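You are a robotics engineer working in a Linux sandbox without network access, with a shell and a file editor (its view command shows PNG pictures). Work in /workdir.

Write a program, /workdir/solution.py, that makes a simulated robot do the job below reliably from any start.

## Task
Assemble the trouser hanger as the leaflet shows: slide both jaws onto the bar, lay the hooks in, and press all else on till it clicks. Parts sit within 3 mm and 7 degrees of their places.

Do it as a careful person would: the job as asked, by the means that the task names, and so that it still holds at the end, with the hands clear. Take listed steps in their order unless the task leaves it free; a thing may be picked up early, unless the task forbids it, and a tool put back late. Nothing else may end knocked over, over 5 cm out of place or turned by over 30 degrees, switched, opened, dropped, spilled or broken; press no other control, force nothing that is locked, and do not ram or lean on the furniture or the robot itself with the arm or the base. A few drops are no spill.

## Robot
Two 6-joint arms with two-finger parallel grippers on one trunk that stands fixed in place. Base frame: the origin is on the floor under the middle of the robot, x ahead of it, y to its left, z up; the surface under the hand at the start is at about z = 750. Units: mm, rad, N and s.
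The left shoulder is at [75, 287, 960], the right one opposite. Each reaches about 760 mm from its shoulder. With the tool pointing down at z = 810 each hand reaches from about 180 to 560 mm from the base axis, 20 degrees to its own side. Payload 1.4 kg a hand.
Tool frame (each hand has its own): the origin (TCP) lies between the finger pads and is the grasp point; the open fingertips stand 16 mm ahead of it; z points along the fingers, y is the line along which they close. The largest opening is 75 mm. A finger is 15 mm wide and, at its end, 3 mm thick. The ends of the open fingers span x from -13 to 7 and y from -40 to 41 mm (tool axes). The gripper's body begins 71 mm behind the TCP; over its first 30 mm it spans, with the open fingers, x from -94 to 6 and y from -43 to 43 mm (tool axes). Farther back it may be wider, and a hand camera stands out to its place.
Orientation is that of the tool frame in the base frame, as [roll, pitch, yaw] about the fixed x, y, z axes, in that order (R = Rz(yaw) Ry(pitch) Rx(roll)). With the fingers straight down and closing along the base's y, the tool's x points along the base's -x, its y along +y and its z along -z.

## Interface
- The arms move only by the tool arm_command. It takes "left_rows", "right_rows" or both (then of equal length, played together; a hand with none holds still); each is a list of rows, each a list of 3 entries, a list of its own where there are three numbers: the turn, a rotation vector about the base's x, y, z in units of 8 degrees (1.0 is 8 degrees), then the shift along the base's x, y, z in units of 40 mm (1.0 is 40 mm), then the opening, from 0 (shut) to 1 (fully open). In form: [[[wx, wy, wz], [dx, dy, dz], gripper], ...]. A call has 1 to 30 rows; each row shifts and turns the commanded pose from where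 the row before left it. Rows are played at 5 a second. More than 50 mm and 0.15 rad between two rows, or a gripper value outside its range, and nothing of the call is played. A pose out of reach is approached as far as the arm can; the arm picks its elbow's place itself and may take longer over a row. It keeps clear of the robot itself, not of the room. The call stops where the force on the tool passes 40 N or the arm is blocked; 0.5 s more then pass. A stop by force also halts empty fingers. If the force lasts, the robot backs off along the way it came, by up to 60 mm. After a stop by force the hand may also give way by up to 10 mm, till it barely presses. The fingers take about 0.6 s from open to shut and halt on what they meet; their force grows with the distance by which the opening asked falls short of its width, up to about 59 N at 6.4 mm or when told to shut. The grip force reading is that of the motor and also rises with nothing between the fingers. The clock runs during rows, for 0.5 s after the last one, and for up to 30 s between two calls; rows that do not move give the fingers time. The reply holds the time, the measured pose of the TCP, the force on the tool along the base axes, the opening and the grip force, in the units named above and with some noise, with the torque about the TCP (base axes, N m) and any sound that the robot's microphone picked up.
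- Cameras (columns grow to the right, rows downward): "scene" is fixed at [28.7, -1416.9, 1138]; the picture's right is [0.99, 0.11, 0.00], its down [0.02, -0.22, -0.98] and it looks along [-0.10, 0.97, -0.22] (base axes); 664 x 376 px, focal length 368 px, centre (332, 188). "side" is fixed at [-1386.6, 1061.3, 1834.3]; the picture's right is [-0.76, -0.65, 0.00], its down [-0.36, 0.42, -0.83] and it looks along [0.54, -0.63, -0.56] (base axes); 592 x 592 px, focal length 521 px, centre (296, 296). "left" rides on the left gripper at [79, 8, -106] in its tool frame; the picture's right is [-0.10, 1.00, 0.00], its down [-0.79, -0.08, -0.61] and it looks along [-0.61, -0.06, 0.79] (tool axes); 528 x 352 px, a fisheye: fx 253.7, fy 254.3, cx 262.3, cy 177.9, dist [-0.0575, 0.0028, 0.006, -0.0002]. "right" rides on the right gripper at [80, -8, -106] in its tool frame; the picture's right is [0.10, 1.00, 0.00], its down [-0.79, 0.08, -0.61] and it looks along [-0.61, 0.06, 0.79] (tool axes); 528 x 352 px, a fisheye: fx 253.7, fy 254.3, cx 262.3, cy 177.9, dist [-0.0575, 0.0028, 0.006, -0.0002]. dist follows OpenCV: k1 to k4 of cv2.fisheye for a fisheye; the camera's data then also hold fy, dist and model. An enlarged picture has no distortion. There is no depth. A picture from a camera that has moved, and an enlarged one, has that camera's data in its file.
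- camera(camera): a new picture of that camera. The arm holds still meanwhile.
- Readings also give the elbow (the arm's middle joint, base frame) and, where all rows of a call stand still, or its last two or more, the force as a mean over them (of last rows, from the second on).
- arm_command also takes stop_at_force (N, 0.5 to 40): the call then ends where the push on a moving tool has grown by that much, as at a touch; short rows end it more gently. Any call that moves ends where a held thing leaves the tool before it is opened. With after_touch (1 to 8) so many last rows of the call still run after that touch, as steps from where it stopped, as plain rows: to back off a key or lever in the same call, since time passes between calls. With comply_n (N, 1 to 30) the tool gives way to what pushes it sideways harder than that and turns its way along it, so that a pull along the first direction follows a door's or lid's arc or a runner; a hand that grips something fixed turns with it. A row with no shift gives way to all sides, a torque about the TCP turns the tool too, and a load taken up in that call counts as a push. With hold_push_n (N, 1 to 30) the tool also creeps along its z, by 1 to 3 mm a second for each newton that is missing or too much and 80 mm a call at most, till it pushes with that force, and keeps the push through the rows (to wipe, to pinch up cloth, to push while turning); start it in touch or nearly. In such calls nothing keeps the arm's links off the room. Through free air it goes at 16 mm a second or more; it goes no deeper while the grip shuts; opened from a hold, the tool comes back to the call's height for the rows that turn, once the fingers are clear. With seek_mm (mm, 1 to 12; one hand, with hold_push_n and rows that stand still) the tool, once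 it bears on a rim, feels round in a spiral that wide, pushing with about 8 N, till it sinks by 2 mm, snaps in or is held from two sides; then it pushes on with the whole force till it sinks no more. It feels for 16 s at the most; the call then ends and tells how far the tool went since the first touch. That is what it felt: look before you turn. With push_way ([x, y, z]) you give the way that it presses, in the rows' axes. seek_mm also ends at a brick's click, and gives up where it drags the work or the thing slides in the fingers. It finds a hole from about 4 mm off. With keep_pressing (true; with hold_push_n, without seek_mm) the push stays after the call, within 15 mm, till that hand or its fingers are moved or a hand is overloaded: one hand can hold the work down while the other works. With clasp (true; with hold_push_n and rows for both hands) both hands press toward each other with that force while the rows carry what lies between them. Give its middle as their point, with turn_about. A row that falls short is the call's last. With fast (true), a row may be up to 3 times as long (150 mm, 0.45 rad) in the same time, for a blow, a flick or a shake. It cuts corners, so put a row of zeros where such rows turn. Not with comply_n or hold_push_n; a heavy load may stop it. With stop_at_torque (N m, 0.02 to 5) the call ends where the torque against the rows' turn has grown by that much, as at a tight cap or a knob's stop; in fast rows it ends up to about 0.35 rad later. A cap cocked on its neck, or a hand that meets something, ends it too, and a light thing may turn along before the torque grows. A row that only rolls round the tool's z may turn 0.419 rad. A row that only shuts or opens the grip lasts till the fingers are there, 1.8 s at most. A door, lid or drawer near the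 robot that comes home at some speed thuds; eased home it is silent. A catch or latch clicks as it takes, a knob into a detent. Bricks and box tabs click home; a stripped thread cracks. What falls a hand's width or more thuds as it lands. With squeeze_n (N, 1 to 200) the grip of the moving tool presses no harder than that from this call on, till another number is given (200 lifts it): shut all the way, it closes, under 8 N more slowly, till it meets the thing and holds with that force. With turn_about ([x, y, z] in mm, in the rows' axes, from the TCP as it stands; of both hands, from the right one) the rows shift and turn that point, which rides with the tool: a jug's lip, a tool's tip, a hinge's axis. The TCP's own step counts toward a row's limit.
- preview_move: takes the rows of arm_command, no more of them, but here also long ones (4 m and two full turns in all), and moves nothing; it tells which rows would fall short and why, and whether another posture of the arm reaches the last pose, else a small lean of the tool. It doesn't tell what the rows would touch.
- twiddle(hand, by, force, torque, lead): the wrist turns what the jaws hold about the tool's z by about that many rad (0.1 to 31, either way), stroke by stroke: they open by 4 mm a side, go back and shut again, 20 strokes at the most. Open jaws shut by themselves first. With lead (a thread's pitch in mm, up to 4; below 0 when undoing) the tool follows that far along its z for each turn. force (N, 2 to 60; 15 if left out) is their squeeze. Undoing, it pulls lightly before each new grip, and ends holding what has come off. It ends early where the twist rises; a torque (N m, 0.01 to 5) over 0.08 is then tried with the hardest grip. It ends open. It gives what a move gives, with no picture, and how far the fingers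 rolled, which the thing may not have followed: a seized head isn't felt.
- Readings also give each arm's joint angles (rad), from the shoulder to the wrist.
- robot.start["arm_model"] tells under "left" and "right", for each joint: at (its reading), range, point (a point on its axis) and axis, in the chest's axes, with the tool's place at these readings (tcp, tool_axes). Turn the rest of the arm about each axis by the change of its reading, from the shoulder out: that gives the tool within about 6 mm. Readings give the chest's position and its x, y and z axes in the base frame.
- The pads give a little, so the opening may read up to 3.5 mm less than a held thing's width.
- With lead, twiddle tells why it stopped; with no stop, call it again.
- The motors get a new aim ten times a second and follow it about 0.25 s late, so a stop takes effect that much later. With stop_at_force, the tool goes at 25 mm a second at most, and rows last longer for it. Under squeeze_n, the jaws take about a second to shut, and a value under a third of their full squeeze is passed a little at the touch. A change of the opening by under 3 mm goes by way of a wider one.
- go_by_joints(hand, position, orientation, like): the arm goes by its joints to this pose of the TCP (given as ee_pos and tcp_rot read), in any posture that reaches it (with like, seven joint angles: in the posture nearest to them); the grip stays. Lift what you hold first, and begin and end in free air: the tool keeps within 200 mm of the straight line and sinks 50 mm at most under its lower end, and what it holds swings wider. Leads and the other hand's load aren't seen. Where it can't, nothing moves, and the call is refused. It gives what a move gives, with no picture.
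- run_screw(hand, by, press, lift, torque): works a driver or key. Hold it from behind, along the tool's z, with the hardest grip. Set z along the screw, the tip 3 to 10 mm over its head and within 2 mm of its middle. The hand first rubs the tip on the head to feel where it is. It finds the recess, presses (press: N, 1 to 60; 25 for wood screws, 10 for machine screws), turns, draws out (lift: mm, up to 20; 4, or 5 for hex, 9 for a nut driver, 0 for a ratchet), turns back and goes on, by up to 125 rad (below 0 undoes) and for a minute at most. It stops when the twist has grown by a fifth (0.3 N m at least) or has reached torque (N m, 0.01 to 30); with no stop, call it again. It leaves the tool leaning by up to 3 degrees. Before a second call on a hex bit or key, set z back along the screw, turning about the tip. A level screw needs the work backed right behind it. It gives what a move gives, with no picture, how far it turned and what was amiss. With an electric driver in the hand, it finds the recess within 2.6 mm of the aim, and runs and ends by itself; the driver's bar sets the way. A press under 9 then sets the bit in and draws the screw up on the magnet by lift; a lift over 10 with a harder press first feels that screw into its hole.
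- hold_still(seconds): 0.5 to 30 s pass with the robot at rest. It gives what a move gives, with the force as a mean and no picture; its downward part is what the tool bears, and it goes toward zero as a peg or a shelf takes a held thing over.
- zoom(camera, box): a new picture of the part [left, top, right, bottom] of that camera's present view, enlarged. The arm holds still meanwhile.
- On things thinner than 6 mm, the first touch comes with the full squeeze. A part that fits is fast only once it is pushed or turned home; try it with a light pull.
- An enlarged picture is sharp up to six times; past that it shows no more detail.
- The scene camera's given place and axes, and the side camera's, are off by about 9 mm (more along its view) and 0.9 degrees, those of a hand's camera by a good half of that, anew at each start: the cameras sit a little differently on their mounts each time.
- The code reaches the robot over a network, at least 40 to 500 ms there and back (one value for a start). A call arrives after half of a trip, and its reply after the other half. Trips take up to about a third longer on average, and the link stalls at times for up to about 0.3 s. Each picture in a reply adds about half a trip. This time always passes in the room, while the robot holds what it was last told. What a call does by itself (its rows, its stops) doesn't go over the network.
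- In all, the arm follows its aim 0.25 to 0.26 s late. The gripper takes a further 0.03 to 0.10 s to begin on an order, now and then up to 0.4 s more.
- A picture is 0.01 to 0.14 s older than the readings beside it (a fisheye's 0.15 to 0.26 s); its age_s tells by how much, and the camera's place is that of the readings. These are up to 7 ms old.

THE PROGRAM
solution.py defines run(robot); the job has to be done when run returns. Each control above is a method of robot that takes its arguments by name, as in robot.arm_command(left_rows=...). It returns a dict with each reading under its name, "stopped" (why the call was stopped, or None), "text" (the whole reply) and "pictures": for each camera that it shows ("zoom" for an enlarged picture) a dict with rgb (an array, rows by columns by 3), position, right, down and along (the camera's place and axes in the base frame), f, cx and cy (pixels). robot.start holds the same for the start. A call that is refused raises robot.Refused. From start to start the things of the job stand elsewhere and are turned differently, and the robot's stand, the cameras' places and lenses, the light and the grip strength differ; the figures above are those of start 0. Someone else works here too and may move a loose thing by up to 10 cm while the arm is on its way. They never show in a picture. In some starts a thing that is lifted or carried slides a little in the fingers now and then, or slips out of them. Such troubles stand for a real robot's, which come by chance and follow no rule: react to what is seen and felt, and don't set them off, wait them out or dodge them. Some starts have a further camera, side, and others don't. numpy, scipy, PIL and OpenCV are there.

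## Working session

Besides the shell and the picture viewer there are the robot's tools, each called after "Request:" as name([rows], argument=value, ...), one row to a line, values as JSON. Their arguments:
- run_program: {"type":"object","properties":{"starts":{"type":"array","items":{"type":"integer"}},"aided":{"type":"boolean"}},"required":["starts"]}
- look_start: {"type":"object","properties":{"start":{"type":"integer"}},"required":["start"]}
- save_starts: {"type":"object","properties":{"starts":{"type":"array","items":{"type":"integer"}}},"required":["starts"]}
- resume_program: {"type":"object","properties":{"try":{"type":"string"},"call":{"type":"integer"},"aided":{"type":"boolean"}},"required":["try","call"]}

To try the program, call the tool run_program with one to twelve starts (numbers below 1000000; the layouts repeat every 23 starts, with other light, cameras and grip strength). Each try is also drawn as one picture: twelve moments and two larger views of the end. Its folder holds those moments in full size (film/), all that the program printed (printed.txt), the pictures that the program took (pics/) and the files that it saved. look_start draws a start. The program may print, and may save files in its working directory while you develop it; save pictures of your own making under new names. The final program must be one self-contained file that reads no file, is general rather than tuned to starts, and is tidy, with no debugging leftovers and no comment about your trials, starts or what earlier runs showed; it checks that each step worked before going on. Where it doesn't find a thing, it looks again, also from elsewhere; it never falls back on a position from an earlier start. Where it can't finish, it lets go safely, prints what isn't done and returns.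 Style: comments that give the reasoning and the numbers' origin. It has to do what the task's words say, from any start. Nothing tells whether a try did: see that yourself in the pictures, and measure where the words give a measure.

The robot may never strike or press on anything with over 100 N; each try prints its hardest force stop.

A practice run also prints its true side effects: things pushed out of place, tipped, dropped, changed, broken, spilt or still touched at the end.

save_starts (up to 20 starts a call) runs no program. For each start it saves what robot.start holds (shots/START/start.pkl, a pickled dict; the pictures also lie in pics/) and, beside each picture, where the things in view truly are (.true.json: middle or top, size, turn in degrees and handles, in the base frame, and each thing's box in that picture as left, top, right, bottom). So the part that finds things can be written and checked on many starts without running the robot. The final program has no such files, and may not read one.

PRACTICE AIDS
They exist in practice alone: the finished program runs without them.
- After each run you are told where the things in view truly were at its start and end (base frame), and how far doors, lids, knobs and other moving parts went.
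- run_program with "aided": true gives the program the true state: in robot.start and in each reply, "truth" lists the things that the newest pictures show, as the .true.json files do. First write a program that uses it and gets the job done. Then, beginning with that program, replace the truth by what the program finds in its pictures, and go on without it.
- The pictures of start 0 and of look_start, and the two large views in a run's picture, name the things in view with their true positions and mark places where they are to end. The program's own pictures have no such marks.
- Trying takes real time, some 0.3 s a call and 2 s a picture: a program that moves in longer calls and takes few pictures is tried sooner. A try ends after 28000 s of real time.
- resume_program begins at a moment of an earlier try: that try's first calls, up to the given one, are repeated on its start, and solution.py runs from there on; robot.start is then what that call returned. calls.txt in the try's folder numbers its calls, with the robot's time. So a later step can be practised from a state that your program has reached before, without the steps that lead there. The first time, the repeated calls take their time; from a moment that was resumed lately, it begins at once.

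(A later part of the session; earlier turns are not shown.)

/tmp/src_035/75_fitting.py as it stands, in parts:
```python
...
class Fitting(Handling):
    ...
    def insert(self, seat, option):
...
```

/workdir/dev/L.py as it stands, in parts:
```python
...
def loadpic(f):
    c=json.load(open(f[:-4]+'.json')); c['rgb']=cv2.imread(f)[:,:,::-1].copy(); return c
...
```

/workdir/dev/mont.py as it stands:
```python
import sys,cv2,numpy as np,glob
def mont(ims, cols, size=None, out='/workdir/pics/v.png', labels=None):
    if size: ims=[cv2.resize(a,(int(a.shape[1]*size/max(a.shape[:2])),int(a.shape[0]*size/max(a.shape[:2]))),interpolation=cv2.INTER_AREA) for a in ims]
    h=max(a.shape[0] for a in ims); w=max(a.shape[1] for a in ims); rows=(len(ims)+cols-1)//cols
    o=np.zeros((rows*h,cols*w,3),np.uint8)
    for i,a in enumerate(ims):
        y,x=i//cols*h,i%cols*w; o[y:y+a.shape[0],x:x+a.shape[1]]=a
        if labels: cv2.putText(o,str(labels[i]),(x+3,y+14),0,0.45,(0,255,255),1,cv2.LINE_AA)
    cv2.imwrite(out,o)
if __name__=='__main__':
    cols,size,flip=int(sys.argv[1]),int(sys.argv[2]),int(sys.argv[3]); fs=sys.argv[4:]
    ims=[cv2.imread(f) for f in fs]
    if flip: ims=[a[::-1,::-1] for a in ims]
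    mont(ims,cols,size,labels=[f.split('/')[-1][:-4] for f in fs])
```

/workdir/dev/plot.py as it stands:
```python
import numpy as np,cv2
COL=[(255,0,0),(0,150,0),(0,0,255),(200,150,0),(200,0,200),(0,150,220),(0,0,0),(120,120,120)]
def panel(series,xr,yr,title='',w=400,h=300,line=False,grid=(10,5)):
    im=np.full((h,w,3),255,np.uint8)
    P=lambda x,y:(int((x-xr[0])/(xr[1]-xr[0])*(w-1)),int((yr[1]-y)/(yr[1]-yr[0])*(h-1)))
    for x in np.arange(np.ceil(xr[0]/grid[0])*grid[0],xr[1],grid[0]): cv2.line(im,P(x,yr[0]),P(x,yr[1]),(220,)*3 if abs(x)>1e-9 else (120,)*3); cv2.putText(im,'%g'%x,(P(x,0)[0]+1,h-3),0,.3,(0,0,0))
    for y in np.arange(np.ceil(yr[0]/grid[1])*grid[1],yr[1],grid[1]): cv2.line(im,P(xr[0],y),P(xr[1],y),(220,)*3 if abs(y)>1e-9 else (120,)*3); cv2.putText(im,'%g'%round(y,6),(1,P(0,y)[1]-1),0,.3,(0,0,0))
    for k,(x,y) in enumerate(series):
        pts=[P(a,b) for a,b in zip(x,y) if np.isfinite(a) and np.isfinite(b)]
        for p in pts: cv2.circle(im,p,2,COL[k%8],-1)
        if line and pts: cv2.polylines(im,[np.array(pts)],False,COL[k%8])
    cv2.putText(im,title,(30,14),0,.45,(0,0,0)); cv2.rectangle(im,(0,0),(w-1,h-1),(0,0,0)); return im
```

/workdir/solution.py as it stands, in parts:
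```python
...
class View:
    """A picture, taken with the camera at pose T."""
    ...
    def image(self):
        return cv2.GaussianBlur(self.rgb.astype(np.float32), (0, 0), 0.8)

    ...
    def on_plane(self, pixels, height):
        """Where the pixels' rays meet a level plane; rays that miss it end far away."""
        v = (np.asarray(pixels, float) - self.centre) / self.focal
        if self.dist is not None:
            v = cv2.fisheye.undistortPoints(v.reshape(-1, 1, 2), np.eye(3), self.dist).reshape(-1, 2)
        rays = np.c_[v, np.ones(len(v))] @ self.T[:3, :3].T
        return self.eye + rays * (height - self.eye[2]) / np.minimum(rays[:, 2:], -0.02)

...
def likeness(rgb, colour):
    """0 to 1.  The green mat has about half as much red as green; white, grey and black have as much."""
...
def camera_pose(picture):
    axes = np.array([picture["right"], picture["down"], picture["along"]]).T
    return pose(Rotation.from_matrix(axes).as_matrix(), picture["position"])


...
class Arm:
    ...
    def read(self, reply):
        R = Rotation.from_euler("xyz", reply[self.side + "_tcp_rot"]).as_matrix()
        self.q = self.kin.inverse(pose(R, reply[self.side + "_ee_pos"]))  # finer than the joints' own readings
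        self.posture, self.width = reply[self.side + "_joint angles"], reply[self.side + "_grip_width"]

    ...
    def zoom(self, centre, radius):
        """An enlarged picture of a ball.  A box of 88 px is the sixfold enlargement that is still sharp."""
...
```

Request:
run_program(starts=[136,137,138,139,140,141,142,143,144,145,146,147])

```text
start 136: the program ran to its end; ended at 1224 s after 1106 calls; force stops 0; side effects: none; picture: runs/035_start136/film.png
truly, at the start (base frame, mm): white hanger frame middle [497.0, 42.0, 759.0], turned -87.0 degrees; large grey hook middle [631.0, 147.0, 755.0], turned -39.0 degrees; small grey hook middle [597.0, -199.0, 756.0], turned -123.0 degrees; blue hanger jaw middle [401.0, 35.0, 761.0], turned 22.0 degrees; blue hanger jaw middle [407.0, -223.0, 761.0], turned 97.0 degrees; white neck cover middle [497.0, 290.0, 757.0], turned 39.0 degrees; red size button middle [489.0, -247.0, 755.0], turned 11.0 degrees; black grip pad middle [610.0, 61.0, 754.0], turned 74.0 degrees; white hanger lever middle [596.0, 287.0, 754.0], turned -64.0 degrees; wide steel spring middle [366.0, 167.0, 760.0], turned 121.0 degrees; grey end stop middle [403.0, -58.0, 757.0], turned 35.0 degrees; black grip pad middle [424.0, -433.0, 754.0], turned -155.0 degrees; white hanger lever middle [581.0, -392.0, 754.0], turned -18.0 degrees; wide steel spring middle [655.0, -334.0, 760.0], turned -157.0 degrees; grey end stop middle [343.0, -335.0, 757.0], turned -120.0 degrees; teal dryer arm middle [425.0, -509.0, 758.0], turned 2.0 degrees
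truly, at the end (base frame, mm): white hanger frame middle [424.0, 79.0, 759.0], turned -91.0 degrees; large grey hook middle [477.0, 79.0, 755.0], turned -90.0 degrees; small grey hook middle [383.0, 80.0, 756.0], turned -91.0 degrees; blue hanger jaw middle [397.0, 196.0, 761.0], turned -91.0 degrees; blue hanger jaw middle [394.0, -40.0, 761.0], turned -91.0 degrees; white neck cover middle [439.0, 79.0, 759.0], turned 89.0 degrees; red size button middle [412.0, 79.0, 767.0], turned 28.0 degrees; black grip pad middle [361.0, 197.0, 757.0], turned 91.0 degrees; white hanger lever middle [397.0, 196.0, 765.0], turned -91.0 degrees; wide steel spring middle [389.0, 196.0, 761.0], turned 90.0 degrees; grey end stop middle [414.0, 234.0, 757.0], turned -91.0 degrees; black grip pad middle [358.0, -40.0, 757.0], turned -90.0 degrees; white hanger lever middle [394.0, -40.0, 765.0], turned -90.0 degrees; wide steel spring middle [386.0, -40.0, 761.0], turned -91.0 degrees; grey end stop middle [409.0, -76.0, 757.0], turned -92.0 degrees; teal dryer arm middle [425.0, -509.0, 758.0], turned 2.0 degrees
The hanger is assembled.

start 137: the program ran to its end; ended at 1451 s after 1236 calls; force stops 0; side effects: none; picture: runs/035_start137/film.png
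truly, at the start (base frame, mm): white hanger frame middle [495.0, -66.0, 759.0], turned -92.0 degrees; large grey hook middle [353.0, 302.0, 755.0], turned 40.0 degrees; small grey hook middle [649.0, 108.0, 756.0], turned 60.0 degrees; blue hanger jaw middle [345.0, 197.0, 761.0], turned 96.0 degrees; blue hanger jaw middle [405.0, -451.0, 761.0], turned 80.0 degrees; white neck cover middle [519.0, 336.0, 757.0], turned 7.0 degrees; red size button middle [356.0, -100.0, 755.0], turned -55.0 degrees; white hanger lever middle [576.0, 187.0, 754.0], turned 77.0 degrees; wide steel spring middle [314.0, 74.0, 760.0], turned 81.0 degrees; grey end stop middle [415.0, 390.0, 757.0], turned -32.0 degrees; black grip pad middle [375.0, -18.0, 754.0], turned 123.0 degrees; white hanger lever middle [421.0, -303.0, 754.0], turned -21.0 degrees; wide steel spring middle [607.0, -168.0, 760.0], turned 9.0 degrees; grey end stop middle [646.0, -365.0, 757.0], turned 156.0 degrees; blue packet middle [375.0, 515.0, 758.0], turned -6.0 degrees; brown mailer right inner wall middle [410.0, 631.0, 751.0], turned to 0.0 degrees (shut 90.0, open 0.0)
truly, at the end (base frame, mm): white hanger frame middle [357.0, -84.0, 759.0], turned -93.0 degrees; large grey hook middle [410.0, -86.0, 755.0], turned -92.0 degrees; small grey hook middle [317.0, -82.0, 756.0], turned -92.0 degrees; blue hanger jaw middle [336.0, 36.0, 761.0], turned -92.0 degrees; blue hanger jaw middle [322.0, -201.0, 761.0], turned -94.0 degrees; white neck cover middle [372.0, -85.0, 759.0], turned 87.0 degrees; red size button middle [345.0, -83.0, 767.0], turned 166.0 degrees; white hanger lever middle [336.0, 36.0, 765.0], turned -91.0 degrees; wide steel spring middle [328.0, 36.0, 761.0], turned 89.0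 degrees; grey end stop middle [354.0, 72.0, 757.0], turned -92.0 degrees; black grip pad middle [286.0, -198.0, 757.0], turned 86.0 degrees; white hanger lever middle [322.0, -201.0, 765.0], turned -93.0 degrees; wide steel spring middle [314.0, -200.0, 761.0], turned 87.0 degrees; grey end stop middle [336.0, -238.0, 757.0], turned -91.0 degrees; blue packet middle [375.0, 515.0, 758.0], turned -6.0 degrees; teal dryer arm middle [375.0, -509.0, 758.0], turned 2.0 degrees
truly, parts that move: brown mailer right inner wall turns from 90 (shut) to 0 (open) degrees: 0 at the start, 0 to 0 on the way, 0 at the end; brown mailer right front ear turns from 90 (shut) to 0 (open) degrees: -0 at the start, -0 to -0 on the way, -0 at the end
The hanger is assembled.

start 138: the program ran to its end; ended at 1554 s after 1352 calls; force stops 0; side effects: none; picture: runs/035_start138/film.png
truly, at the start (base frame, mm): white hanger frame middle [492.0, -20.0, 759.0], turned 85.0 degrees; large grey hook middle [349.0, 369.0, 755.0], turned 65.0 degrees; small grey hook middle [382.0, -195.0, 756.0], turned 105.0 degrees; blue hanger jaw middle [330.0, 40.0, 761.0], turned -174.0 degrees; blue hanger jaw middle [537.0, -311.0, 761.0], turned 38.0 degrees; white neck cover middle [412.0, 288.0, 757.0], turned -19.0 degrees; red size button middle [635.0, -211.0, 755.0], turned 176.0 degrees; black grip pad middle [462.0, 201.0, 754.0], turned 168.0 degrees; white hanger lever middle [496.0, 295.0, 754.0], turned 161.0 degrees; wide steel spring middle [572.0, 129.0, 760.0], turned -24.0 degrees; grey end stop middle [389.0, 51.0, 757.0], turned 164.0 degrees; black grip pad middle [430.0, -435.0, 754.0], turned 99.0 degrees; white hanger lever middle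 [419.0, -296.0, 754.0], turned 130.0 degrees; wide steel spring middle [621.0, -113.0, 760.0], turned 156.0 degrees; grey end stop middle [659.0, 16.0, 757.0], turned -68.0 degrees; teal dryer arm middle [375.0, -509.0, 758.0], turned 2.0 degrees
truly, at the end (base frame, mm): white hanger frame middle [406.0, 74.0, 759.0], turned -92.0 degrees; large grey hook middle [459.0, 72.0, 755.0], turned -92.0 degrees; small grey hook middle [366.0, 75.0, 756.0], turned -92.0 degrees; blue hanger jaw middle [383.0, 194.0, 761.0], turned -93.0 degrees; blue hanger jaw middle [374.0, -42.0, 761.0], turned -93.0 degrees; white neck cover middle [421.0, 73.0, 759.0], turned -92.0 degrees; red size button middle [394.0, 74.0, 767.0], turned 143.0 degrees; white hanger lever middle [383.0, 194.0, 765.0], turned -92.0 degrees; wide steel spring middle [375.0, 194.0, 761.0], turned -92.0 degrees; grey end stop middle [400.0, 229.0, 757.0], turned 87.0 degrees; black grip pad middle [338.0, -40.0, 757.0], turned 85.0 degrees; white hanger lever middle [374.0, -42.0, 765.0], turned -93.0 degrees; wide steel spring middle [366.0, -42.0, 761.0], turned 87.0 degrees; grey end stop middle [388.0, -81.0, 757.0], turned 88.0 degrees; blue packet middle [375.0, 515.0, 758.0], turned -6.0 degrees; teal dryer arm middle [375.0, -509.0, 758.0], turned 2.0 degrees
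truly, parts that move: brown mailer right inner wall turns from 90 (shut) to 0 (open) degrees: 0 at the start, 0 to 0 on the way, 0 at the end; brown mailer right front ear turns from 90 (shut) to 0 (open) degrees: -0 at the start, -0 to -0 on the way, -0 at the end; brown mailer right wall top turns from 90 (shut) to 0 (open) degrees: 0 at the start, 0 to 0 on the way, 0 at the end
the fingers did not get round the end stop
the fingers did not get round the end stop
The hanger is assembled.

start 139: the program ran to its end; ended at 1537 s after 1311 calls; force stops 0; side effects: none; picture: runs/035_start139/film.png
truly, at the start (base frame, mm): white hanger frame middle [507.0, -60.0, 759.0], turned -90.0 degrees; large grey hook middle [615.0, 114.0, 755.0], turned 91.0 degrees; small grey hook middle [375.0, -466.0, 756.0], turned -21.0 degrees; blue hanger jaw middle [418.0, 231.0, 761.0], turned 158.0 degrees; blue hanger jaw middle [367.0, -110.0, 761.0], turned 140.0 degrees; white neck cover middle [727.0, 243.0, 757.0], turned -141.0 degrees; red size button middle [441.0, -98.0, 755.0], turned -138.0 degrees; black grip pad middle [497.0, 283.0, 754.0], turned 135.0 degrees; white hanger lever middle [387.0, 55.0, 754.0], turned 171.0 degrees; wide steel spring middle [544.0, 214.0, 760.0], turned -141.0 degrees; grey end stop middle [393.0, -225.0, 757.0], turned -108.0 degrees; black grip pad middle [686.0, -275.0, 754.0], turned 75.0 degrees; white hanger lever middle [598.0, -414.0, 754.0], turned -157.0 degrees; wide steel spring middle [673.0, -171.0, 760.0], turned -130.0 degrees; grey end stop middle [634.0, -107.0, 757.0], turned 58.0 degrees; blue packet middle [425.0, 465.0, 758.0], turned -6.0 degrees
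truly, at the end (base frame, mm): white hanger frame middle [402.0, 68.0, 759.0], turned -89.0 degrees; large grey hook middle [455.0, 70.0, 755.0], turned -88.0 degrees; small grey hook middle [362.0, 67.0, 756.0], turned -90.0 degrees; blue hanger jaw middle [372.0, 185.0, 761.0], turned -89.0 degrees; blue hanger jaw middle [377.0, -50.0, 761.0], turned -90.0 degrees; white neck cover middle [418.0, 68.0, 759.0], turned -88.0 degrees; red size button middle [390.0, 68.0, 767.0], turned -140.0 degrees; black grip pad middle [336.0, 184.0, 757.0], turned 92.0 degrees; white hanger lever middle [372.0, 185.0, 765.0], turned -88.0 degrees; wide steel spring middle [364.0, 185.0, 761.0], turned -89.0 degrees; grey end stop middle [394.0, -87.0, 757.0], turned -87.0 degrees; black grip pad middle [341.0, -50.0, 757.0], turned 89.0 degrees; white hanger lever middle [377.0, -50.0, 765.0], turned -90.0 degrees; wide steel spring middle [369.0, -50.0, 761.0], turned -90.0 degrees; grey end stop middle [387.0, 223.0, 757.0], turned 90.0 degrees; blue packet middle [425.0, 465.0, 758.0], turned -6.0 degrees
truly, parts that move: brown mailer right front ear turns from 90 (shut) to 0 (open) degrees: -0 at the start, -0 to -0 on the way, -0 at the end; brown mailer right inner wall turns from 90 (shut) to 0 (open) degrees: 0 at the start, 0 to 0 on the way, 0 at the end; brown mailer right wall top turns from 90 (shut) to 0 (open) degrees: 0 at the start, 0 to 0 on the way, 0 at the end
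the jaw has been moved
the fingers did not get round the end stop
the spring on the left is not ready to be pressed
The hanger is assembled.

start 140: the program ran to its end; ended at 1324 s after 1222 calls; force stops 0; side effects: none; picture: runs/035_start140/film.png
truly, at the start (base frame, mm): white hanger frame middle [407.0, -60.0, 759.0], turned -90.0 degrees; large grey hook middle [559.0, 40.0, 755.0], turned 69.0 degrees; small grey hook middle [275.0, -199.0, 756.0], turned -6.0 degrees; blue hanger jaw middle [436.0, 174.0, 761.0], turned 47.0 degrees; blue hanger jaw middle [433.0, -432.0, 761.0], turned 116.0 degrees; white neck cover middle [292.0, 101.0, 757.0], turned 62.0 degrees; red size button middle [495.0, -180.0, 755.0], turned -161.0 degrees; black grip pad middle [288.0, 251.0, 754.0], turned 130.0 degrees; white hanger lever middle [343.0, 345.0, 754.0], turned 105.0 degrees; wide steel spring middle [563.0, 205.0, 760.0], turned -123.0 degrees; grey end stop middle [342.0, -71.0, 757.0], turned -106.0 degrees; black grip pad middle [341.0, -23.0, 754.0], turned 96.0 degrees; white hanger lever middle [549.0, -89.0, 754.0], turned -178.0 degrees; wide steel spring middle [477.0, -342.0, 760.0], turned -27.0 degrees; grey end stop middle [233.0, 77.0, 757.0], turned 131.0 degrees; blue packet middle [325.0, 465.0, 758.0], turned -6.0 degrees
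truly, at the end (base frame, mm): white hanger frame middle [412.0, -57.0, 759.0], turned -88.0 degrees; large grey hook middle [465.0, -55.0, 755.0], turned -88.0 degrees; small grey hook middle [372.0, -58.0, 756.0], turned -88.0 degrees; blue hanger jaw middle [379.0, 59.0, 761.0], turned -89.0 degrees; blue hanger jaw middle [390.0, -177.0, 761.0], turned -89.0 degrees; white neck cover middle [428.0, -56.0, 759.0], turned 93.0 degrees; red size button middle [400.0, -58.0, 767.0], turned -140.0 degrees; black grip pad middle [343.0, 59.0, 757.0], turned 91.0 degrees; white hanger lever middle [379.0, 60.0, 765.0], turned -90.0 degrees; wide steel spring middle [371.0, 59.0, 761.0], turned -90.0 degrees; grey end stop middle [407.0, -213.0, 757.0], turned -85.0 degrees; black grip pad middle [354.0, -177.0, 757.0], turned 88.0 degrees; white hanger lever middle [390.0, -177.0, 765.0], turned -89.0 degrees; wide steel spring middle [382.0, -177.0, 761.0], turned -90.0 degrees; grey end stop middle [394.0, 97.0, 757.0], turned 92.0 degrees; blue packet middle [325.0, 465.0, 758.0], turned -6.0 degrees
truly, parts that move: brown mailer right inner wall turns from 90 (shut) to 0 (open) degrees: 0 at the start, 0 to 0 on the way, 0 at the end
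The hanger is assembled.

start 141: the program ran to its end; ended at 1623 s after 1280 calls; force stops 0; side effects: none; picture: runs/035_start141/film.png
truly, at the start (base frame, mm): white hanger frame middle [461.0, -73.0, 759.0], turned -96.0 degrees; large grey hook middle [597.0, -232.0, 755.0], turned -175.0 degrees; small grey hook middle [331.0, -376.0, 756.0], turned -161.0 degrees; blue hanger jaw middle [313.0, 29.0, 761.0], turned -45.0 degrees; blue hanger jaw middle [515.0, -482.0, 761.0], turned 82.0 degrees; white neck cover middle [510.0, 192.0, 757.0], turned 130.0 degrees; red size button middle [576.0, -357.0, 755.0], turned 93.0 degrees; black grip pad middle [343.0, 197.0, 754.0], turned 79.0 degrees; white hanger lever middle [337.0, 352.0, 754.0], turned -48.0 degrees; wide steel spring middle [623.0, 17.0, 760.0], turned -178.0 degrees; grey end stop middle [630.0, 239.0, 757.0], turned 7.0 degrees; black grip pad middle [573.0, 21.0, 754.0], turned -10.0 degrees; white hanger lever middle [343.0, -155.0, 754.0], turned 104.0 degrees; wide steel spring middle [560.0, -45.0, 760.0], turned 8.0 degrees; grey end stop middle [595.0, -122.0, 757.0], turned -127.0 degrees; blue packet middle [375.0, 465.0, 758.0], turned -6.0 degrees
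truly, at the end (base frame, mm): white hanger frame middle [394.0, 59.0, 759.0], turned -90.0 degrees; large grey hook middle [447.0, 59.0, 755.0], turned -90.0 degrees; small grey hook middle [354.0, 60.0, 756.0], turned -91.0 degrees; blue hanger jaw middle [367.0, 178.0, 761.0], turned -91.0 degrees; blue hanger jaw middle [366.0, -59.0, 761.0], turned -91.0 degrees; white neck cover middle [410.0, 59.0, 759.0], turned 90.0 degrees; red size button middle [382.0, 59.0, 767.0], turned -1.0 degrees; white hanger lever middle [367.0, 178.0, 765.0], turned -91.0 degrees; wide steel spring middle [359.0, 178.0, 761.0], turned 89.0 degrees; grey end stop middle [383.0, 214.0, 757.0], turned -93.0 degrees; black grip pad middle [330.0, -58.0, 757.0], turned -92.0 degrees; white hanger lever middle [366.0, -59.0, 765.0], turned -91.0 degrees; wide steel spring middle [358.0, -59.0, 761.0], turned 90.0 degrees; grey end stop middle [382.0, -96.0, 757.0], turned -90.0 degrees; blue packet middle [375.0, 465.0, 758.0], turned -6.0 degrees; teal dryer arm middle [375.0, -559.0, 758.0], turned 2.0 degrees
truly, parts that move: brown mailer right inner wall turns from 90 (shut) to 0 (open) degrees: 0 at the start, 0 to 0 on the way, 0 at the end; brown mailer right front ear turns from 90 (shut) to 0 (open) degrees: -0 at the start, -0 to -0 on the way, -0 at the end; brown mailer right outer wall turns from 90 (shut) to 0 (open) degrees: 0 at the start, 0 to 0 on the way, 0 at the end; brown mailer right wall top turns from 90 (shut) to 0 (open) degrees: 0 at the start, 0 to 0 on the way, 0 at the end
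the jaw has been moved
the right arm was stopped: stopped in row 10 (right hand): the held thing left the tool; the commanded pose is now the measured one
The hanger is assembled.

start 142: the program ran to its end; ended at 1394 s after 1242 calls; force stops 0; side effects: none; picture: runs/035_start142/film.png
truly, at the start (base frame, mm): white hanger frame middle [446.0, -69.0, 759.0], turned 86.0 degrees; large grey hook middle [647.0, 171.0, 755.0], turned 86.0 degrees; small grey hook middle [543.0, 8.0, 756.0], turned -157.0 degrees; blue hanger jaw middle [464.0, 185.0, 761.0], turned -138.0 degrees; blue hanger jaw middle [573.0, -275.0, 761.0], turned -76.0 degrees; white neck cover middle [707.0, -37.0, 757.0], turned -169.0 degrees; red size button middle [680.0, -141.0, 755.0], turned -32.0 degrees; black grip pad middle [569.0, 301.0, 754.0], turned -12.0 degrees; white hanger lever middle [429.0, 430.0, 754.0], turned -54.0 degrees; wide steel spring middle [515.0, 363.0, 760.0], turned 16.0 degrees; grey end stop middle [324.0, -76.0, 757.0], turned 170.0 degrees; black grip pad middle [549.0, -411.0, 754.0], turned -151.0 degrees; white hanger lever middle [401.0, -363.0, 754.0], turned -153.0 degrees; wide steel spring middle [514.0, -357.0, 760.0], turned 112.0 degrees; grey end stop middle [541.0, -116.0, 757.0], turned -59.0 degrees; teal dryer arm middle [425.0, -509.0, 758.0], turned 2.0 degrees
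truly, at the end (base frame, mm): white hanger frame middle [405.0, -73.0, 759.0], turned -92.0 degrees; large grey hook middle [458.0, -75.0, 755.0], turned -92.0 degrees; small grey hook middle [365.0, -70.0, 756.0], turned -94.0 degrees; blue hanger jaw middle [382.0, 46.0, 761.0], turned -91.0 degrees; blue hanger jaw middle [373.0, -190.0, 761.0], turned -92.0 degrees; white neck cover middle [421.0, -73.0, 759.0], turned -93.0 degrees; red size button middle [393.0, -72.0, 767.0], turned 13.0 degrees; white hanger lever middle [382.0, 46.0, 765.0], turned -91.0 degrees; wide steel spring middle [374.0, 47.0, 761.0], turned 89.0 degrees; grey end stop middle [400.0, 83.0, 757.0], turned 88.0 degrees; black grip pad middle [337.0, -189.0, 757.0], turned -92.0 degrees; white hanger lever middle [373.0, -190.0, 765.0], turned -93.0 degrees; wide steel spring middle [365.0, -190.0, 761.0], turned 86.0 degrees; grey end stop middle [387.0, -227.0, 757.0], turned -91.0 degrees; teal dryer arm middle [425.0, -509.0, 758.0], turned 2.0 degrees; blue packet middle [425.0, 515.0, 758.0], turned -6.0 degrees
truly, parts that move: brown mailer right front ear turns from 90 (shut) to 0 (open) degrees: -0 at the start, -0 to -0 on the way, -0 at the end; brown mailer right inner wall turns from 90 (shut) to 0 (open) degrees: 0 at the start, 0 to 0 on the way, 0 at the end
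the neck cover is no longer where it was
the jaw has slipped
The hanger is assembled.

start 143: the program ran to its end; ended at 1563 s after 1417 calls; force stops 0; side effects: none; picture: runs/035_start143/film.png
truly, at the start (base frame, mm): white hanger frame middle [507.0, -66.0, 759.0], turned -88.0 degrees; large grey hook middle [706.0, -46.0, 755.0], turned -156.0 degrees; small grey hook middle [586.0, -58.0, 756.0], turned -4.0 degrees; blue hanger jaw middle [543.0, 238.0, 761.0], turned 67.0 degrees; blue hanger jaw middle [420.0, -68.0, 761.0], turned 11.0 degrees; white neck cover middle [650.0, 151.0, 757.0], turned -92.0 degrees; red size button middle [363.0, -228.0, 755.0], turned -7.0 degrees; black grip pad middle [400.0, 398.0, 754.0], turned 148.0 degrees; white hanger lever middle [370.0, 322.0, 754.0], turned 118.0 degrees; wide steel spring middle [384.0, 37.0, 760.0], turned -48.0 degrees; grey end stop middle [324.0, -15.0, 757.0], turned 27.0 degrees; black grip pad middle [660.0, -287.0, 754.0], turned 34.0 degrees; white hanger lever middle [445.0, -354.0, 754.0], turned 117.0 degrees; wide steel spring middle [611.0, -260.0, 760.0], turned -135.0 degrees; grey end stop middle [601.0, -446.0, 757.0], turned -129.0 degrees; teal dryer arm middle [425.0, -559.0, 758.0], turned 2.0 degrees
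truly, at the end (base frame, mm): white hanger frame middle [431.0, -67.0, 759.0], turned -86.0 degrees; large grey hook middle [484.0, -63.0, 755.0], turned -85.0 degrees; small grey hook middle [391.0, -70.0, 756.0], turned -86.0 degrees; blue hanger jaw middle [395.0, 48.0, 761.0], turned -86.0 degrees; blue hanger jaw middle [410.0, -187.0, 761.0], turned -85.0 degrees; white neck cover middle [446.0, -66.0, 759.0], turned 94.0 degrees; red size button middle [419.0, -68.0, 767.0], turned -9.0 degrees; black grip pad middle [359.0, 45.0, 757.0], turned 94.0 degrees; white hanger lever middle [395.0, 48.0, 765.0], turned -87.0 degrees; wide steel spring middle [387.0, 47.0, 761.0], turned -85.0 degrees; grey end stop middle [409.0, 87.0, 757.0], turned -86.0 degrees; black grip pad middle [374.0, -190.0, 757.0], turned -86.0 degrees; white hanger lever middle [410.0, -187.0, 765.0], turned -86.0 degrees; wide steel spring middle [402.0, -188.0, 761.0], turned -85.0 degrees; grey end stop middle [428.0, -223.0, 757.0], turned -89.0 degrees; blue packet middle [425.0, 465.0, 758.0], turned -6.0 degrees
the jaw has been moved
the right arm was stopped: stopped in row 8 (right hand): the held thing left the tool; the commanded pose is now the measured one
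The hanger is assembled.

start 144: the program ran to its end; ended at 1376 s after 1167 calls; force stops 0; side effects: none; picture: runs/035_start144/film.png
truly, at the start (base frame, mm): white hanger frame middle [468.0, -112.0, 759.0], turned 93.0 degrees; large grey hook middle [567.0, 133.0, 755.0], turned -73.0 degrees; small grey hook middle [317.0, -43.0, 756.0], turned 175.0 degrees; blue hanger jaw middle [354.0, 427.0, 761.0], turned -174.0 degrees; blue hanger jaw middle [363.0, -406.0, 761.0], turned 112.0 degrees; white neck cover middle [388.0, 26.0, 757.0], turned 137.0 degrees; red size button middle [615.0, -274.0, 755.0], turned 110.0 degrees; black grip pad middle [335.0, 44.0, 754.0], turned 82.0 degrees; white hanger lever middle [542.0, 254.0, 754.0], turned 157.0 degrees; wide steel spring middle [616.0, 356.0, 760.0], turned -15.0 degrees; grey end stop middle [400.0, -154.0, 757.0], turned -42.0 degrees; black grip pad middle [575.0, -76.0, 754.0], turned -70.0 degrees; white hanger lever middle [576.0, -195.0, 754.0], turned 64.0 degrees; wide steel spring middle [396.0, -73.0, 760.0], turned -149.0 degrees; grey end stop middle [433.0, -333.0, 757.0], turned -138.0 degrees; teal dryer arm middle [375.0, -509.0, 758.0], turned 2.0 degrees
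truly, at the end (base frame, mm): white hanger frame middle [408.0, 71.0, 759.0], turned -88.0 degrees; large grey hook middle [461.0, 73.0, 755.0], turned -88.0 degrees; small grey hook middle [368.0, 69.0, 756.0], turned -89.0 degrees; blue hanger jaw middle [375.0, 188.0, 761.0], turned -88.0 degrees; blue hanger jaw middle [385.0, -48.0, 761.0], turned -89.0 degrees; white neck cover middle [423.0, 71.0, 759.0], turned 92.0 degrees; red size button middle [396.0, 70.0, 767.0], turned 154.0 degrees; black grip pad middle [339.0, 187.0, 757.0], turned 92.0 degrees; white hanger lever middle [375.0, 188.0, 765.0], turned -89.0 degrees; wide steel spring middle [367.0, 188.0, 761.0], turned -89.0 degrees; grey end stop middle [390.0, 225.0, 757.0], turned 95.0 degrees; black grip pad middle [349.0, -49.0, 757.0], turned -91.0 degrees; white hanger lever middle [385.0, -49.0, 765.0], turned -89.0 degrees; wide steel spring middle [377.0, -49.0, 761.0], turned 91.0 degrees; grey end stop middle [402.0, -85.0, 757.0], turned -88.0 degrees; teal dryer arm middle [375.0, -509.0, 758.0], turned 2.0 degrees
The hanger is assembled.

start 145: the program ran to its end; ended at 1667 s after 1136 calls; force stops 0; side effects: none; picture: runs/035_start145/film.png
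truly, at the start (base frame, mm): white hanger frame middle [449.0, -50.0, 759.0], turned -93.0 degrees; large grey hook middle [593.0, 80.0, 755.0], turned 69.0 degrees; small grey hook middle [653.0, -166.0, 756.0], turned 4.0 degrees; blue hanger jaw middle [564.0, -49.0, 761.0], turned 129.0 degrees; blue hanger jaw middle [414.0, -326.0, 761.0], turned 1.0 degrees; white neck cover middle [367.0, 170.0, 757.0], turned -96.0 degrees; red size button middle [319.0, -164.0, 755.0], turned -97.0 degrees; black grip pad middle [673.0, 226.0, 754.0], turned -147.0 degrees; white hanger lever middle [565.0, 229.0, 754.0], turned 15.0 degrees; wide steel spring middle [400.0, 258.0, 760.0], turned 78.0 degrees; grey end stop middle [598.0, 313.0, 757.0], turned -134.0 degrees; black grip pad middle [578.0, -153.0, 754.0], turned -77.0 degrees; white hanger lever middle [528.0, -445.0, 754.0], turned -69.0 degrees; wide steel spring middle [549.0, -262.0, 760.0], turned -19.0 degrees; grey end stop middle [303.0, -45.0, 757.0], turned 140.0 degrees; blue packet middle [375.0, 465.0, 758.0], turned -6.0 degrees
truly, at the end (base frame, mm): white hanger frame middle [393.0, -69.0, 759.0], turned -89.0 degrees; large grey hook middle [446.0, -68.0, 755.0], turned -89.0 degrees; small grey hook middle [353.0, -69.0, 756.0], turned -90.0 degrees; blue hanger jaw middle [363.0, 48.0, 761.0], turned -89.0 degrees; blue hanger jaw middle [366.0, -187.0, 761.0], turned -91.0 degrees; white neck cover middle [408.0, -69.0, 759.0], turned -89.0 degrees; red size button middle [381.0, -69.0, 767.0], turned -11.0 degrees; white hanger lever middle [363.0, 48.0, 765.0], turned -89.0 degrees; wide steel spring middle [355.0, 48.0, 761.0], turned 91.0 degrees; grey end stop middle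 [379.0, 86.0, 757.0], turned 90.0 degrees; black grip pad middle [330.0, -187.0, 757.0], turned -92.0 degrees; white hanger lever middle [366.0, -187.0, 765.0], turned -91.0 degrees; wide steel spring middle [358.0, -187.0, 761.0], turned 89.0 degrees; grey end stop middle [382.0, -224.0, 757.0], turned -88.0 degrees; blue packet middle [375.0, 465.0, 758.0], turned -6.0 degrees; teal dryer arm middle [375.0, -559.0, 758.0], turned 2.0 degrees
truly, parts that move: brown mailer right front ear turns from 90 (shut) to 0 (open) degrees: -0 at the start, -0 to -0 on the way, -0 at the end
the large hook is no longer where it was
The hanger is assembled.

start 146: the program ran to its end; ended at 1780 s after 1157 calls; force stops 0; side effects: none; picture: runs/035_start146/film.png
truly, at the start (base frame, mm): white hanger frame middle [457.0, -60.0, 759.0], turned -90.0 degrees; large grey hook middle [612.0, 39.0, 755.0], turned 87.0 degrees; small grey hook middle [629.0, -69.0, 756.0], turned 90.0 degrees; blue hanger jaw middle [484.0, 223.0, 761.0], turned -158.0 degrees; blue hanger jaw middle [340.0, -277.0, 761.0], turned 148.0 degrees; white neck cover middle [376.0, 293.0, 757.0], turned 35.0 degrees; red size button middle [536.0, -96.0, 755.0], turned -100.0 degrees; black grip pad middle [312.0, -59.0, 754.0], turned 136.0 degrees; white hanger lever middle [363.0, 53.0, 754.0], turned -161.0 degrees; wide steel spring middle [594.0, 186.0, 760.0], turned 80.0 degrees; grey end stop middle [496.0, 138.0, 757.0], turned 164.0 degrees; black grip pad middle [563.0, -56.0, 754.0], turned 164.0 degrees; white hanger lever middle [551.0, -245.0, 754.0], turned 3.0 degrees; wide steel spring middle [633.0, -266.0, 760.0], turned 159.0 degrees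; grey end stop middle [547.0, -150.0, 757.0], turned 69.0 degrees; teal dryer arm middle [375.0, -559.0, 758.0], turned 2.0 degrees
truly, at the end (base frame, mm): white hanger frame middle [386.0, 74.0, 759.0], turned -87.0 degrees; large grey hook middle [439.0, 77.0, 755.0], turned -87.0 degrees; small grey hook middle [346.0, 73.0, 756.0], turned -89.0 degrees; blue hanger jaw middle [353.0, 191.0, 761.0], turned -88.0 degrees; blue hanger jaw middle [364.0, -45.0, 761.0], turned -87.0 degrees; white neck cover middle [402.0, 75.0, 759.0], turned 93.0 degrees; red size button middle [374.0, 73.0, 767.0], turned -75.0 degrees; black grip pad middle [317.0, 189.0, 757.0], turned 92.0 degrees; white hanger lever middle [353.0, 190.0, 765.0], turned -87.0 degrees; wide steel spring middle [345.0, 190.0, 761.0], turned 93.0 degrees; grey end stop middle [368.0, 228.0, 757.0], turned 90.0 degrees; black grip pad middle [328.0, -47.0, 757.0], turned 92.0 degrees; white hanger lever middle [364.0, -45.0, 765.0], turned -87.0 degrees; wide steel spring middle [356.0, -46.0, 761.0], turned -87.0 degrees; grey end stop middle [381.0, -81.0, 757.0], turned -85.0 degrees; blue packet middle [375.0, 465.0, 758.0], turned -6.0 degrees
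the fingers did not get round the end stop
The hanger is assembled.

start 147: the program ran to its end; ended at 1645 s after 1093 calls; force stops 0; side effects: none; picture: runs/035_start147/film.png
truly, at the start (base frame, mm): white hanger frame middle [358.0, -45.0, 759.0], turned -103.0 degrees; large grey hook middle [537.0, 132.0, 755.0], turned -50.0 degrees; small grey hook middle [616.0, -88.0, 756.0], turned 147.0 degrees; blue hanger jaw middle [389.0, 228.0, 761.0], turned 79.0 degrees; blue hanger jaw middle [518.0, -284.0, 761.0], turned 30.0 degrees; white neck cover middle [237.0, 159.0, 757.0], turned 151.0 degrees; red size button middle [550.0, -410.0, 755.0], turned 44.0 degrees; black grip pad middle [601.0, 285.0, 754.0], turned 151.0 degrees; white hanger lever middle [334.0, 346.0, 754.0], turned 67.0 degrees; wide steel spring middle [531.0, 278.0, 760.0], turned 168.0 degrees; grey end stop middle [462.0, 295.0, 757.0], turned 37.0 degrees; black grip pad middle [413.0, -298.0, 754.0], turned 91.0 degrees; white hanger lever middle [312.0, -357.0, 754.0], turned 170.0 degrees; wide steel spring middle [457.0, -83.0, 760.0], turned -13.0 degrees; grey end stop middle [533.0, -28.0, 757.0], turned 60.0 degrees; blue packet middle [325.0, 465.0, 758.0], turned -6.0 degrees
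truly, at the end (base frame, mm): white hanger frame middle [358.0, -46.0, 759.0], turned -99.0 degrees; large grey hook middle [410.0, -55.0, 755.0], turned -100.0 degrees; small grey hook middle [318.0, -39.0, 756.0], turned -101.0 degrees; blue hanger jaw middle [349.0, 75.0, 761.0], turned -101.0 degrees; blue hanger jaw middle [311.0, -158.0, 761.0], turned -101.0 degrees; white neck cover middle [373.0, -48.0, 759.0], turned -99.0 degrees; red size button middle [346.0, -44.0, 767.0], turned -99.0 degrees; white hanger lever middle [349.0, 75.0, 765.0], turned -101.0 degrees; wide steel spring middle [341.0, 77.0, 761.0], turned -100.0 degrees; grey end stop middle [371.0, 109.0, 757.0], turned -100.0 degrees; black grip pad middle [276.0, -151.0, 757.0], turned 78.0 degrees; white hanger lever middle [311.0, -158.0, 765.0], turned -101.0 degrees; wide steel spring middle [303.0, -156.0, 761.0], turned -100.0 degrees; grey end stop middle [321.0, -197.0, 757.0], turned 83.0 degrees; blue packet middle [325.0, 465.0, 758.0], turned -6.0 degrees; teal dryer arm middle [325.0, -559.0, 758.0], turned 2.0 degrees
truly, parts that move: brown mailer right inner wall turns from 90 (shut) to 0 (open) degrees: 0 at the start, 0 to 0 on the way, 0 at the end; brown mailer right front ear turns from 90 (shut) to 0 (open) degrees: -0 at the start, -0 to -0 on the way, -0 at the end
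The hanger is assembled.
```

```bash
cd /workdir; cat > dev/meas.py <<'E'
import numpy as np,sys
# per line: start, then x y yaw of: frame, large hook, small hook, cover, button, stopL, stopR, jawL, jawR, leverL, leverR, springL, springR, padR [, padL]
N='frame large small cover button stopL stopR jawL jawR leverL leverR springL springR padR padL'.split()
P=np.array([(0,12),(0,65.2),(0,-28.1),(0,27.5),(0,0),(-155,0),(155,0),(-118,-16),(118,-16),(-118,-16),(118,-16),(-118,-24),(118,-24),(118,-52),(-118,-52)],float)
for l in sys.stdin:
    v=np.array(l.split(),float); A=v[1:].reshape(-1,3); d=A[6,:2]-A[5,:2]; a=np.arctan2(d[1],d[0]); R=np.array([[np.cos(a),-np.sin(a)],[np.sin(a),np.cos(a)]])
    e=np.linalg.norm((A[:,:2]-A[0,:2])@R+P[0]-P[:len(A)],axis=1); t=np.abs((A[:,2]-A[0,2]+90)%180-90); t[4]=0
    print(int(v[0]),f'worst {e.max():.1f} mm ({N[e.argmax()]}), {t.max():.0f} deg ({N[t.argmax()]})')
E
python3 dev/meas.py <<'E'
136 424 79 -91 477 79 -90 383 80 -91 439 79 89 412 79 0 414 234 -91 409 -76 -92 397 196 -91 394 -40 -91 397 196 -91 394 -40 -90 389 196 90 386 -40 -91 358 -40 -90 361 197 91
137 357 -84 -93 410 -86 -92 317 -82 -92 372 -85 87 345 -83 0 354 72 -92 336 -238 -91 336 36 -92 322 -201 -94 336 36 -91 322 -201 -93 328 36 89 314 -200 87 286 -198 86
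138 406 74 -92 459 72 -92 366 75 -92 421 73 -92 394 74 0 400 229 87 388 -81 88 383 194 -93 374 -42 -93 383 194 -92 374 -42 -93 375 194 -92 366 -42 87 338 -40 85
139 402 68 -89 455 70 -88 362 67 -90 418 68 -88 390 68 0 387 223 90 394 -87 -87 372 185 -89 377 -50 -90 372 185 -88 377 -50 -90 364 185 -89 369 -50 -90 341 -50 89 336 184 92
140 412 -57 -88 465 -55 -88 372 -58 -88 428 -56 93 400 -58 0 394 97 92 407 -213 -85 379 59 -89 390 -177 -89 379 60 -90 390 -177 -89 371 59 -90 382 -177 -90 354 -177 88 343 59 91
141 394 59 -90 447 59 -90 354 60 -91 410 59 90 382 59 0 383 214 -93 382 -96 -90 367 178 -91 366 -59 -91 367 178 -91 366 -59 -91 359 178 89 358 -59 90 330 -58 -92
142 405 -73 -92 458 -75 -92 365 -70 -94 421 -73 -93 393 -72 0 400 83 88 387 -227 -91 382 46 -91 373 -190 -92 382 46 -91 373 -190 -93 374 47 89 365 -190 86 337 -189 -92
143 431 -67 -86 484 -63 -85 391 -70 -86 446 -66 94 419 -68 0 409 87 -86 428 -223 -89 395 48 -86 410 -187 -85 395 48 -87 410 -187 -86 387 47 -85 402 -188 -85 374 -190 -86 359 45 94
144 408 71 -88 461 73 -88 368 69 -89 423 71 92 396 70 0 390 225 95 402 -85 -88 375 188 -88 385 -48 -89 375 188 -89 385 -49 -89 367 188 -89 377 -49 91 349 -49 -91 339 187 92
145 393 -69 -89 446 -68 -89 353 -69 -90 408 -69 -89 381 -69 0 379 86 90 382 -224 -88 363 48 -89 366 -187 -91 363 48 -89 366 -187 -91 355 48 91 358 -187 89 330 -187 -92
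146 386 74 -87 439 77 -87 346 73 -89 402 75 93 374 73 0 368 228 90 381 -81 -85 353 191 -88 364 -45 -87 353 190 -87 364 -45 -87 345 190 93 356 -46 -87 328 -47 92 317 189 92
147 358 -46 -99 410 -55 -100 318 -39 -101 373 -48 -99 346 -44 0 371 109 -100 321 -197 83 349 75 -101 311 -158 -101 349 75 -101 311 -158 -101 341 77 -100 303 -156 -100 276 -151 78
E
python3 - <<'E'
import sys,glob,os,cv2,json,numpy as np
sys.path.insert(0,'/workdir/dev')
from mont import mont
ims=[];L=[]
for s in range(136,148):
    fs=sorted(glob.glob(f'/workdir/runs/035_start{s}/pics/*.png'),key=lambda f:int(os.path.basename(f).split('_')[0]))
    ims.append(np.ascontiguousarray(cv2.imread(fs[-2])[::-1,::-1])); L.append(s)
mont(ims,4,400,labels=L)
E
```

```text
136 worst 2.1 mm (padR), 2 deg (padL)
137 worst 1.1 mm (large), 2 deg (stopR)
138 worst 1.5 mm (padR), 3 deg (padR)
139 worst 1.5 mm (padR), 2 deg (stopR)
140 worst 1.4 mm (jawR), 4 deg (padR)
141 worst 1.1 mm (jawL), 3 deg (stopL)
142 worst 1.3 mm (small), 2 deg (small)
143 worst 2.1 mm (padL), 3 deg (stopR)
144 worst 1.1 mm (leverR), 3 deg (stopL)
145 worst 1.1 mm (jawL), 3 deg (padR)
146 worst 1.2 mm (springR), 3 deg (stopL)
147 worst 1.2 mm (padR), 3 deg (padR)
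```

View /workdir/pics/v.png

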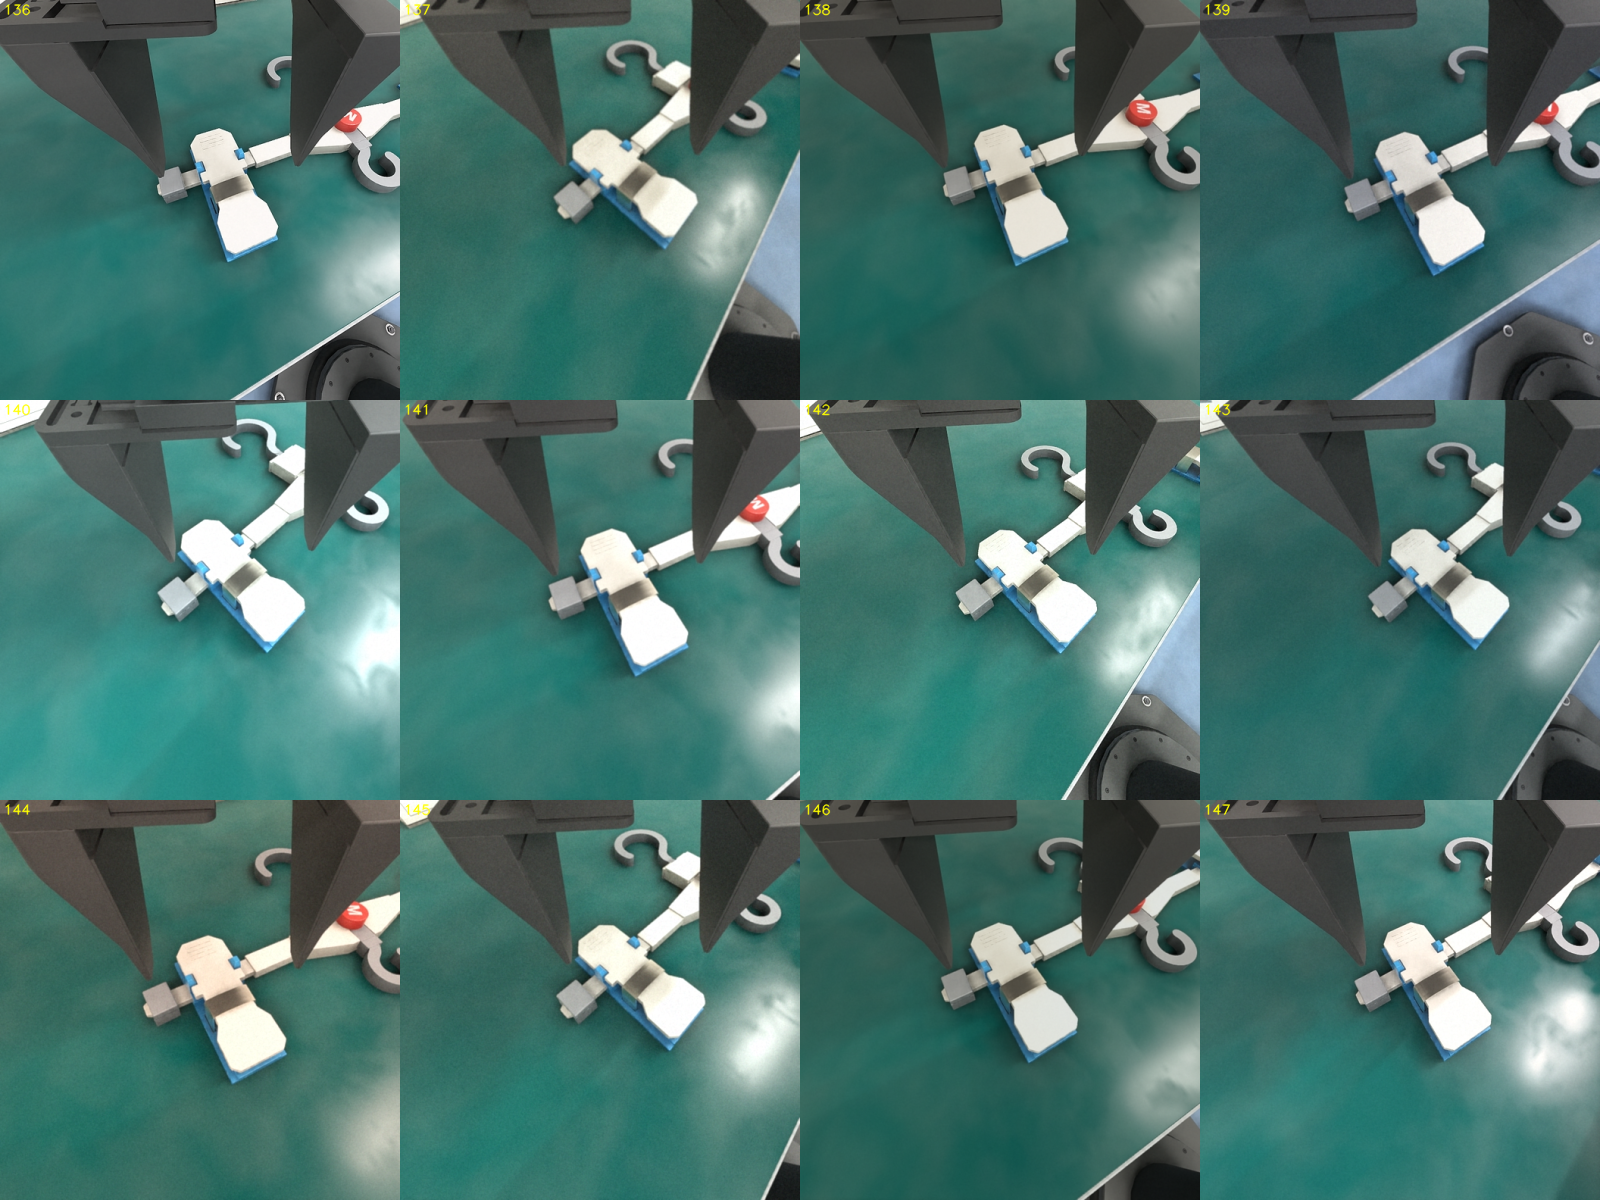

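```bash
cd /workdir; cat > dev/padpic.py <<'E'
exec(open('/workdir/dev/L.py').read())
ims=[];L=[]
for a in sys.argv[2:]:
    s,x,y=map(int,a.split(',')); p=np.array([x,y,760.])
    for f in sorted(glob.glob(f'/workdir/runs/{sys.argv[1]}_start{s}/pics/*zoom.png'),key=lambda f:-int(os.path.basename(f).split('_')[0])):
        c=loadpic(f); v=View(c,camera_pose(c)); b=(likeness(v.image,'blue')>.5)&(v.image[...,2]>110)
        dark=((likeness(v.image,'black')>.5)&(v.image[...,1]<90)).astype(np.uint8); n,lab,st,ce=cv2.connectedComponentsWithStats(dark); ok=False
        for k in range(1,n):
            if 700<st[k,4]<15000 and np.linalg.norm(v.on_plane([ce[k]],760)[0]-p)<45:
                m=(lab==k).astype(np.uint8); ring=(cv2.dilate(m,np.ones((17,17),np.uint8))-m)>0; ok|=b[ring].mean()>.4
        if ok: ims.append(np.ascontiguousarray(cv2.imread(f)[::-1,::-1])); L.append(f'{s} {os.path.basename(f)}'); break
mont(ims,3,360,labels=L)
E
OMP_NUM_THREADS=1 python3 dev/padpic.py 035 137,300,37 138,347,196 141,331,179 142,346,47 145,327,47 147,314,82; cmp solution.py runs/035_start136/solution.py && echo unchanged; cp solution.py /tmp/solution_035.py
```

```text
unchanged
```

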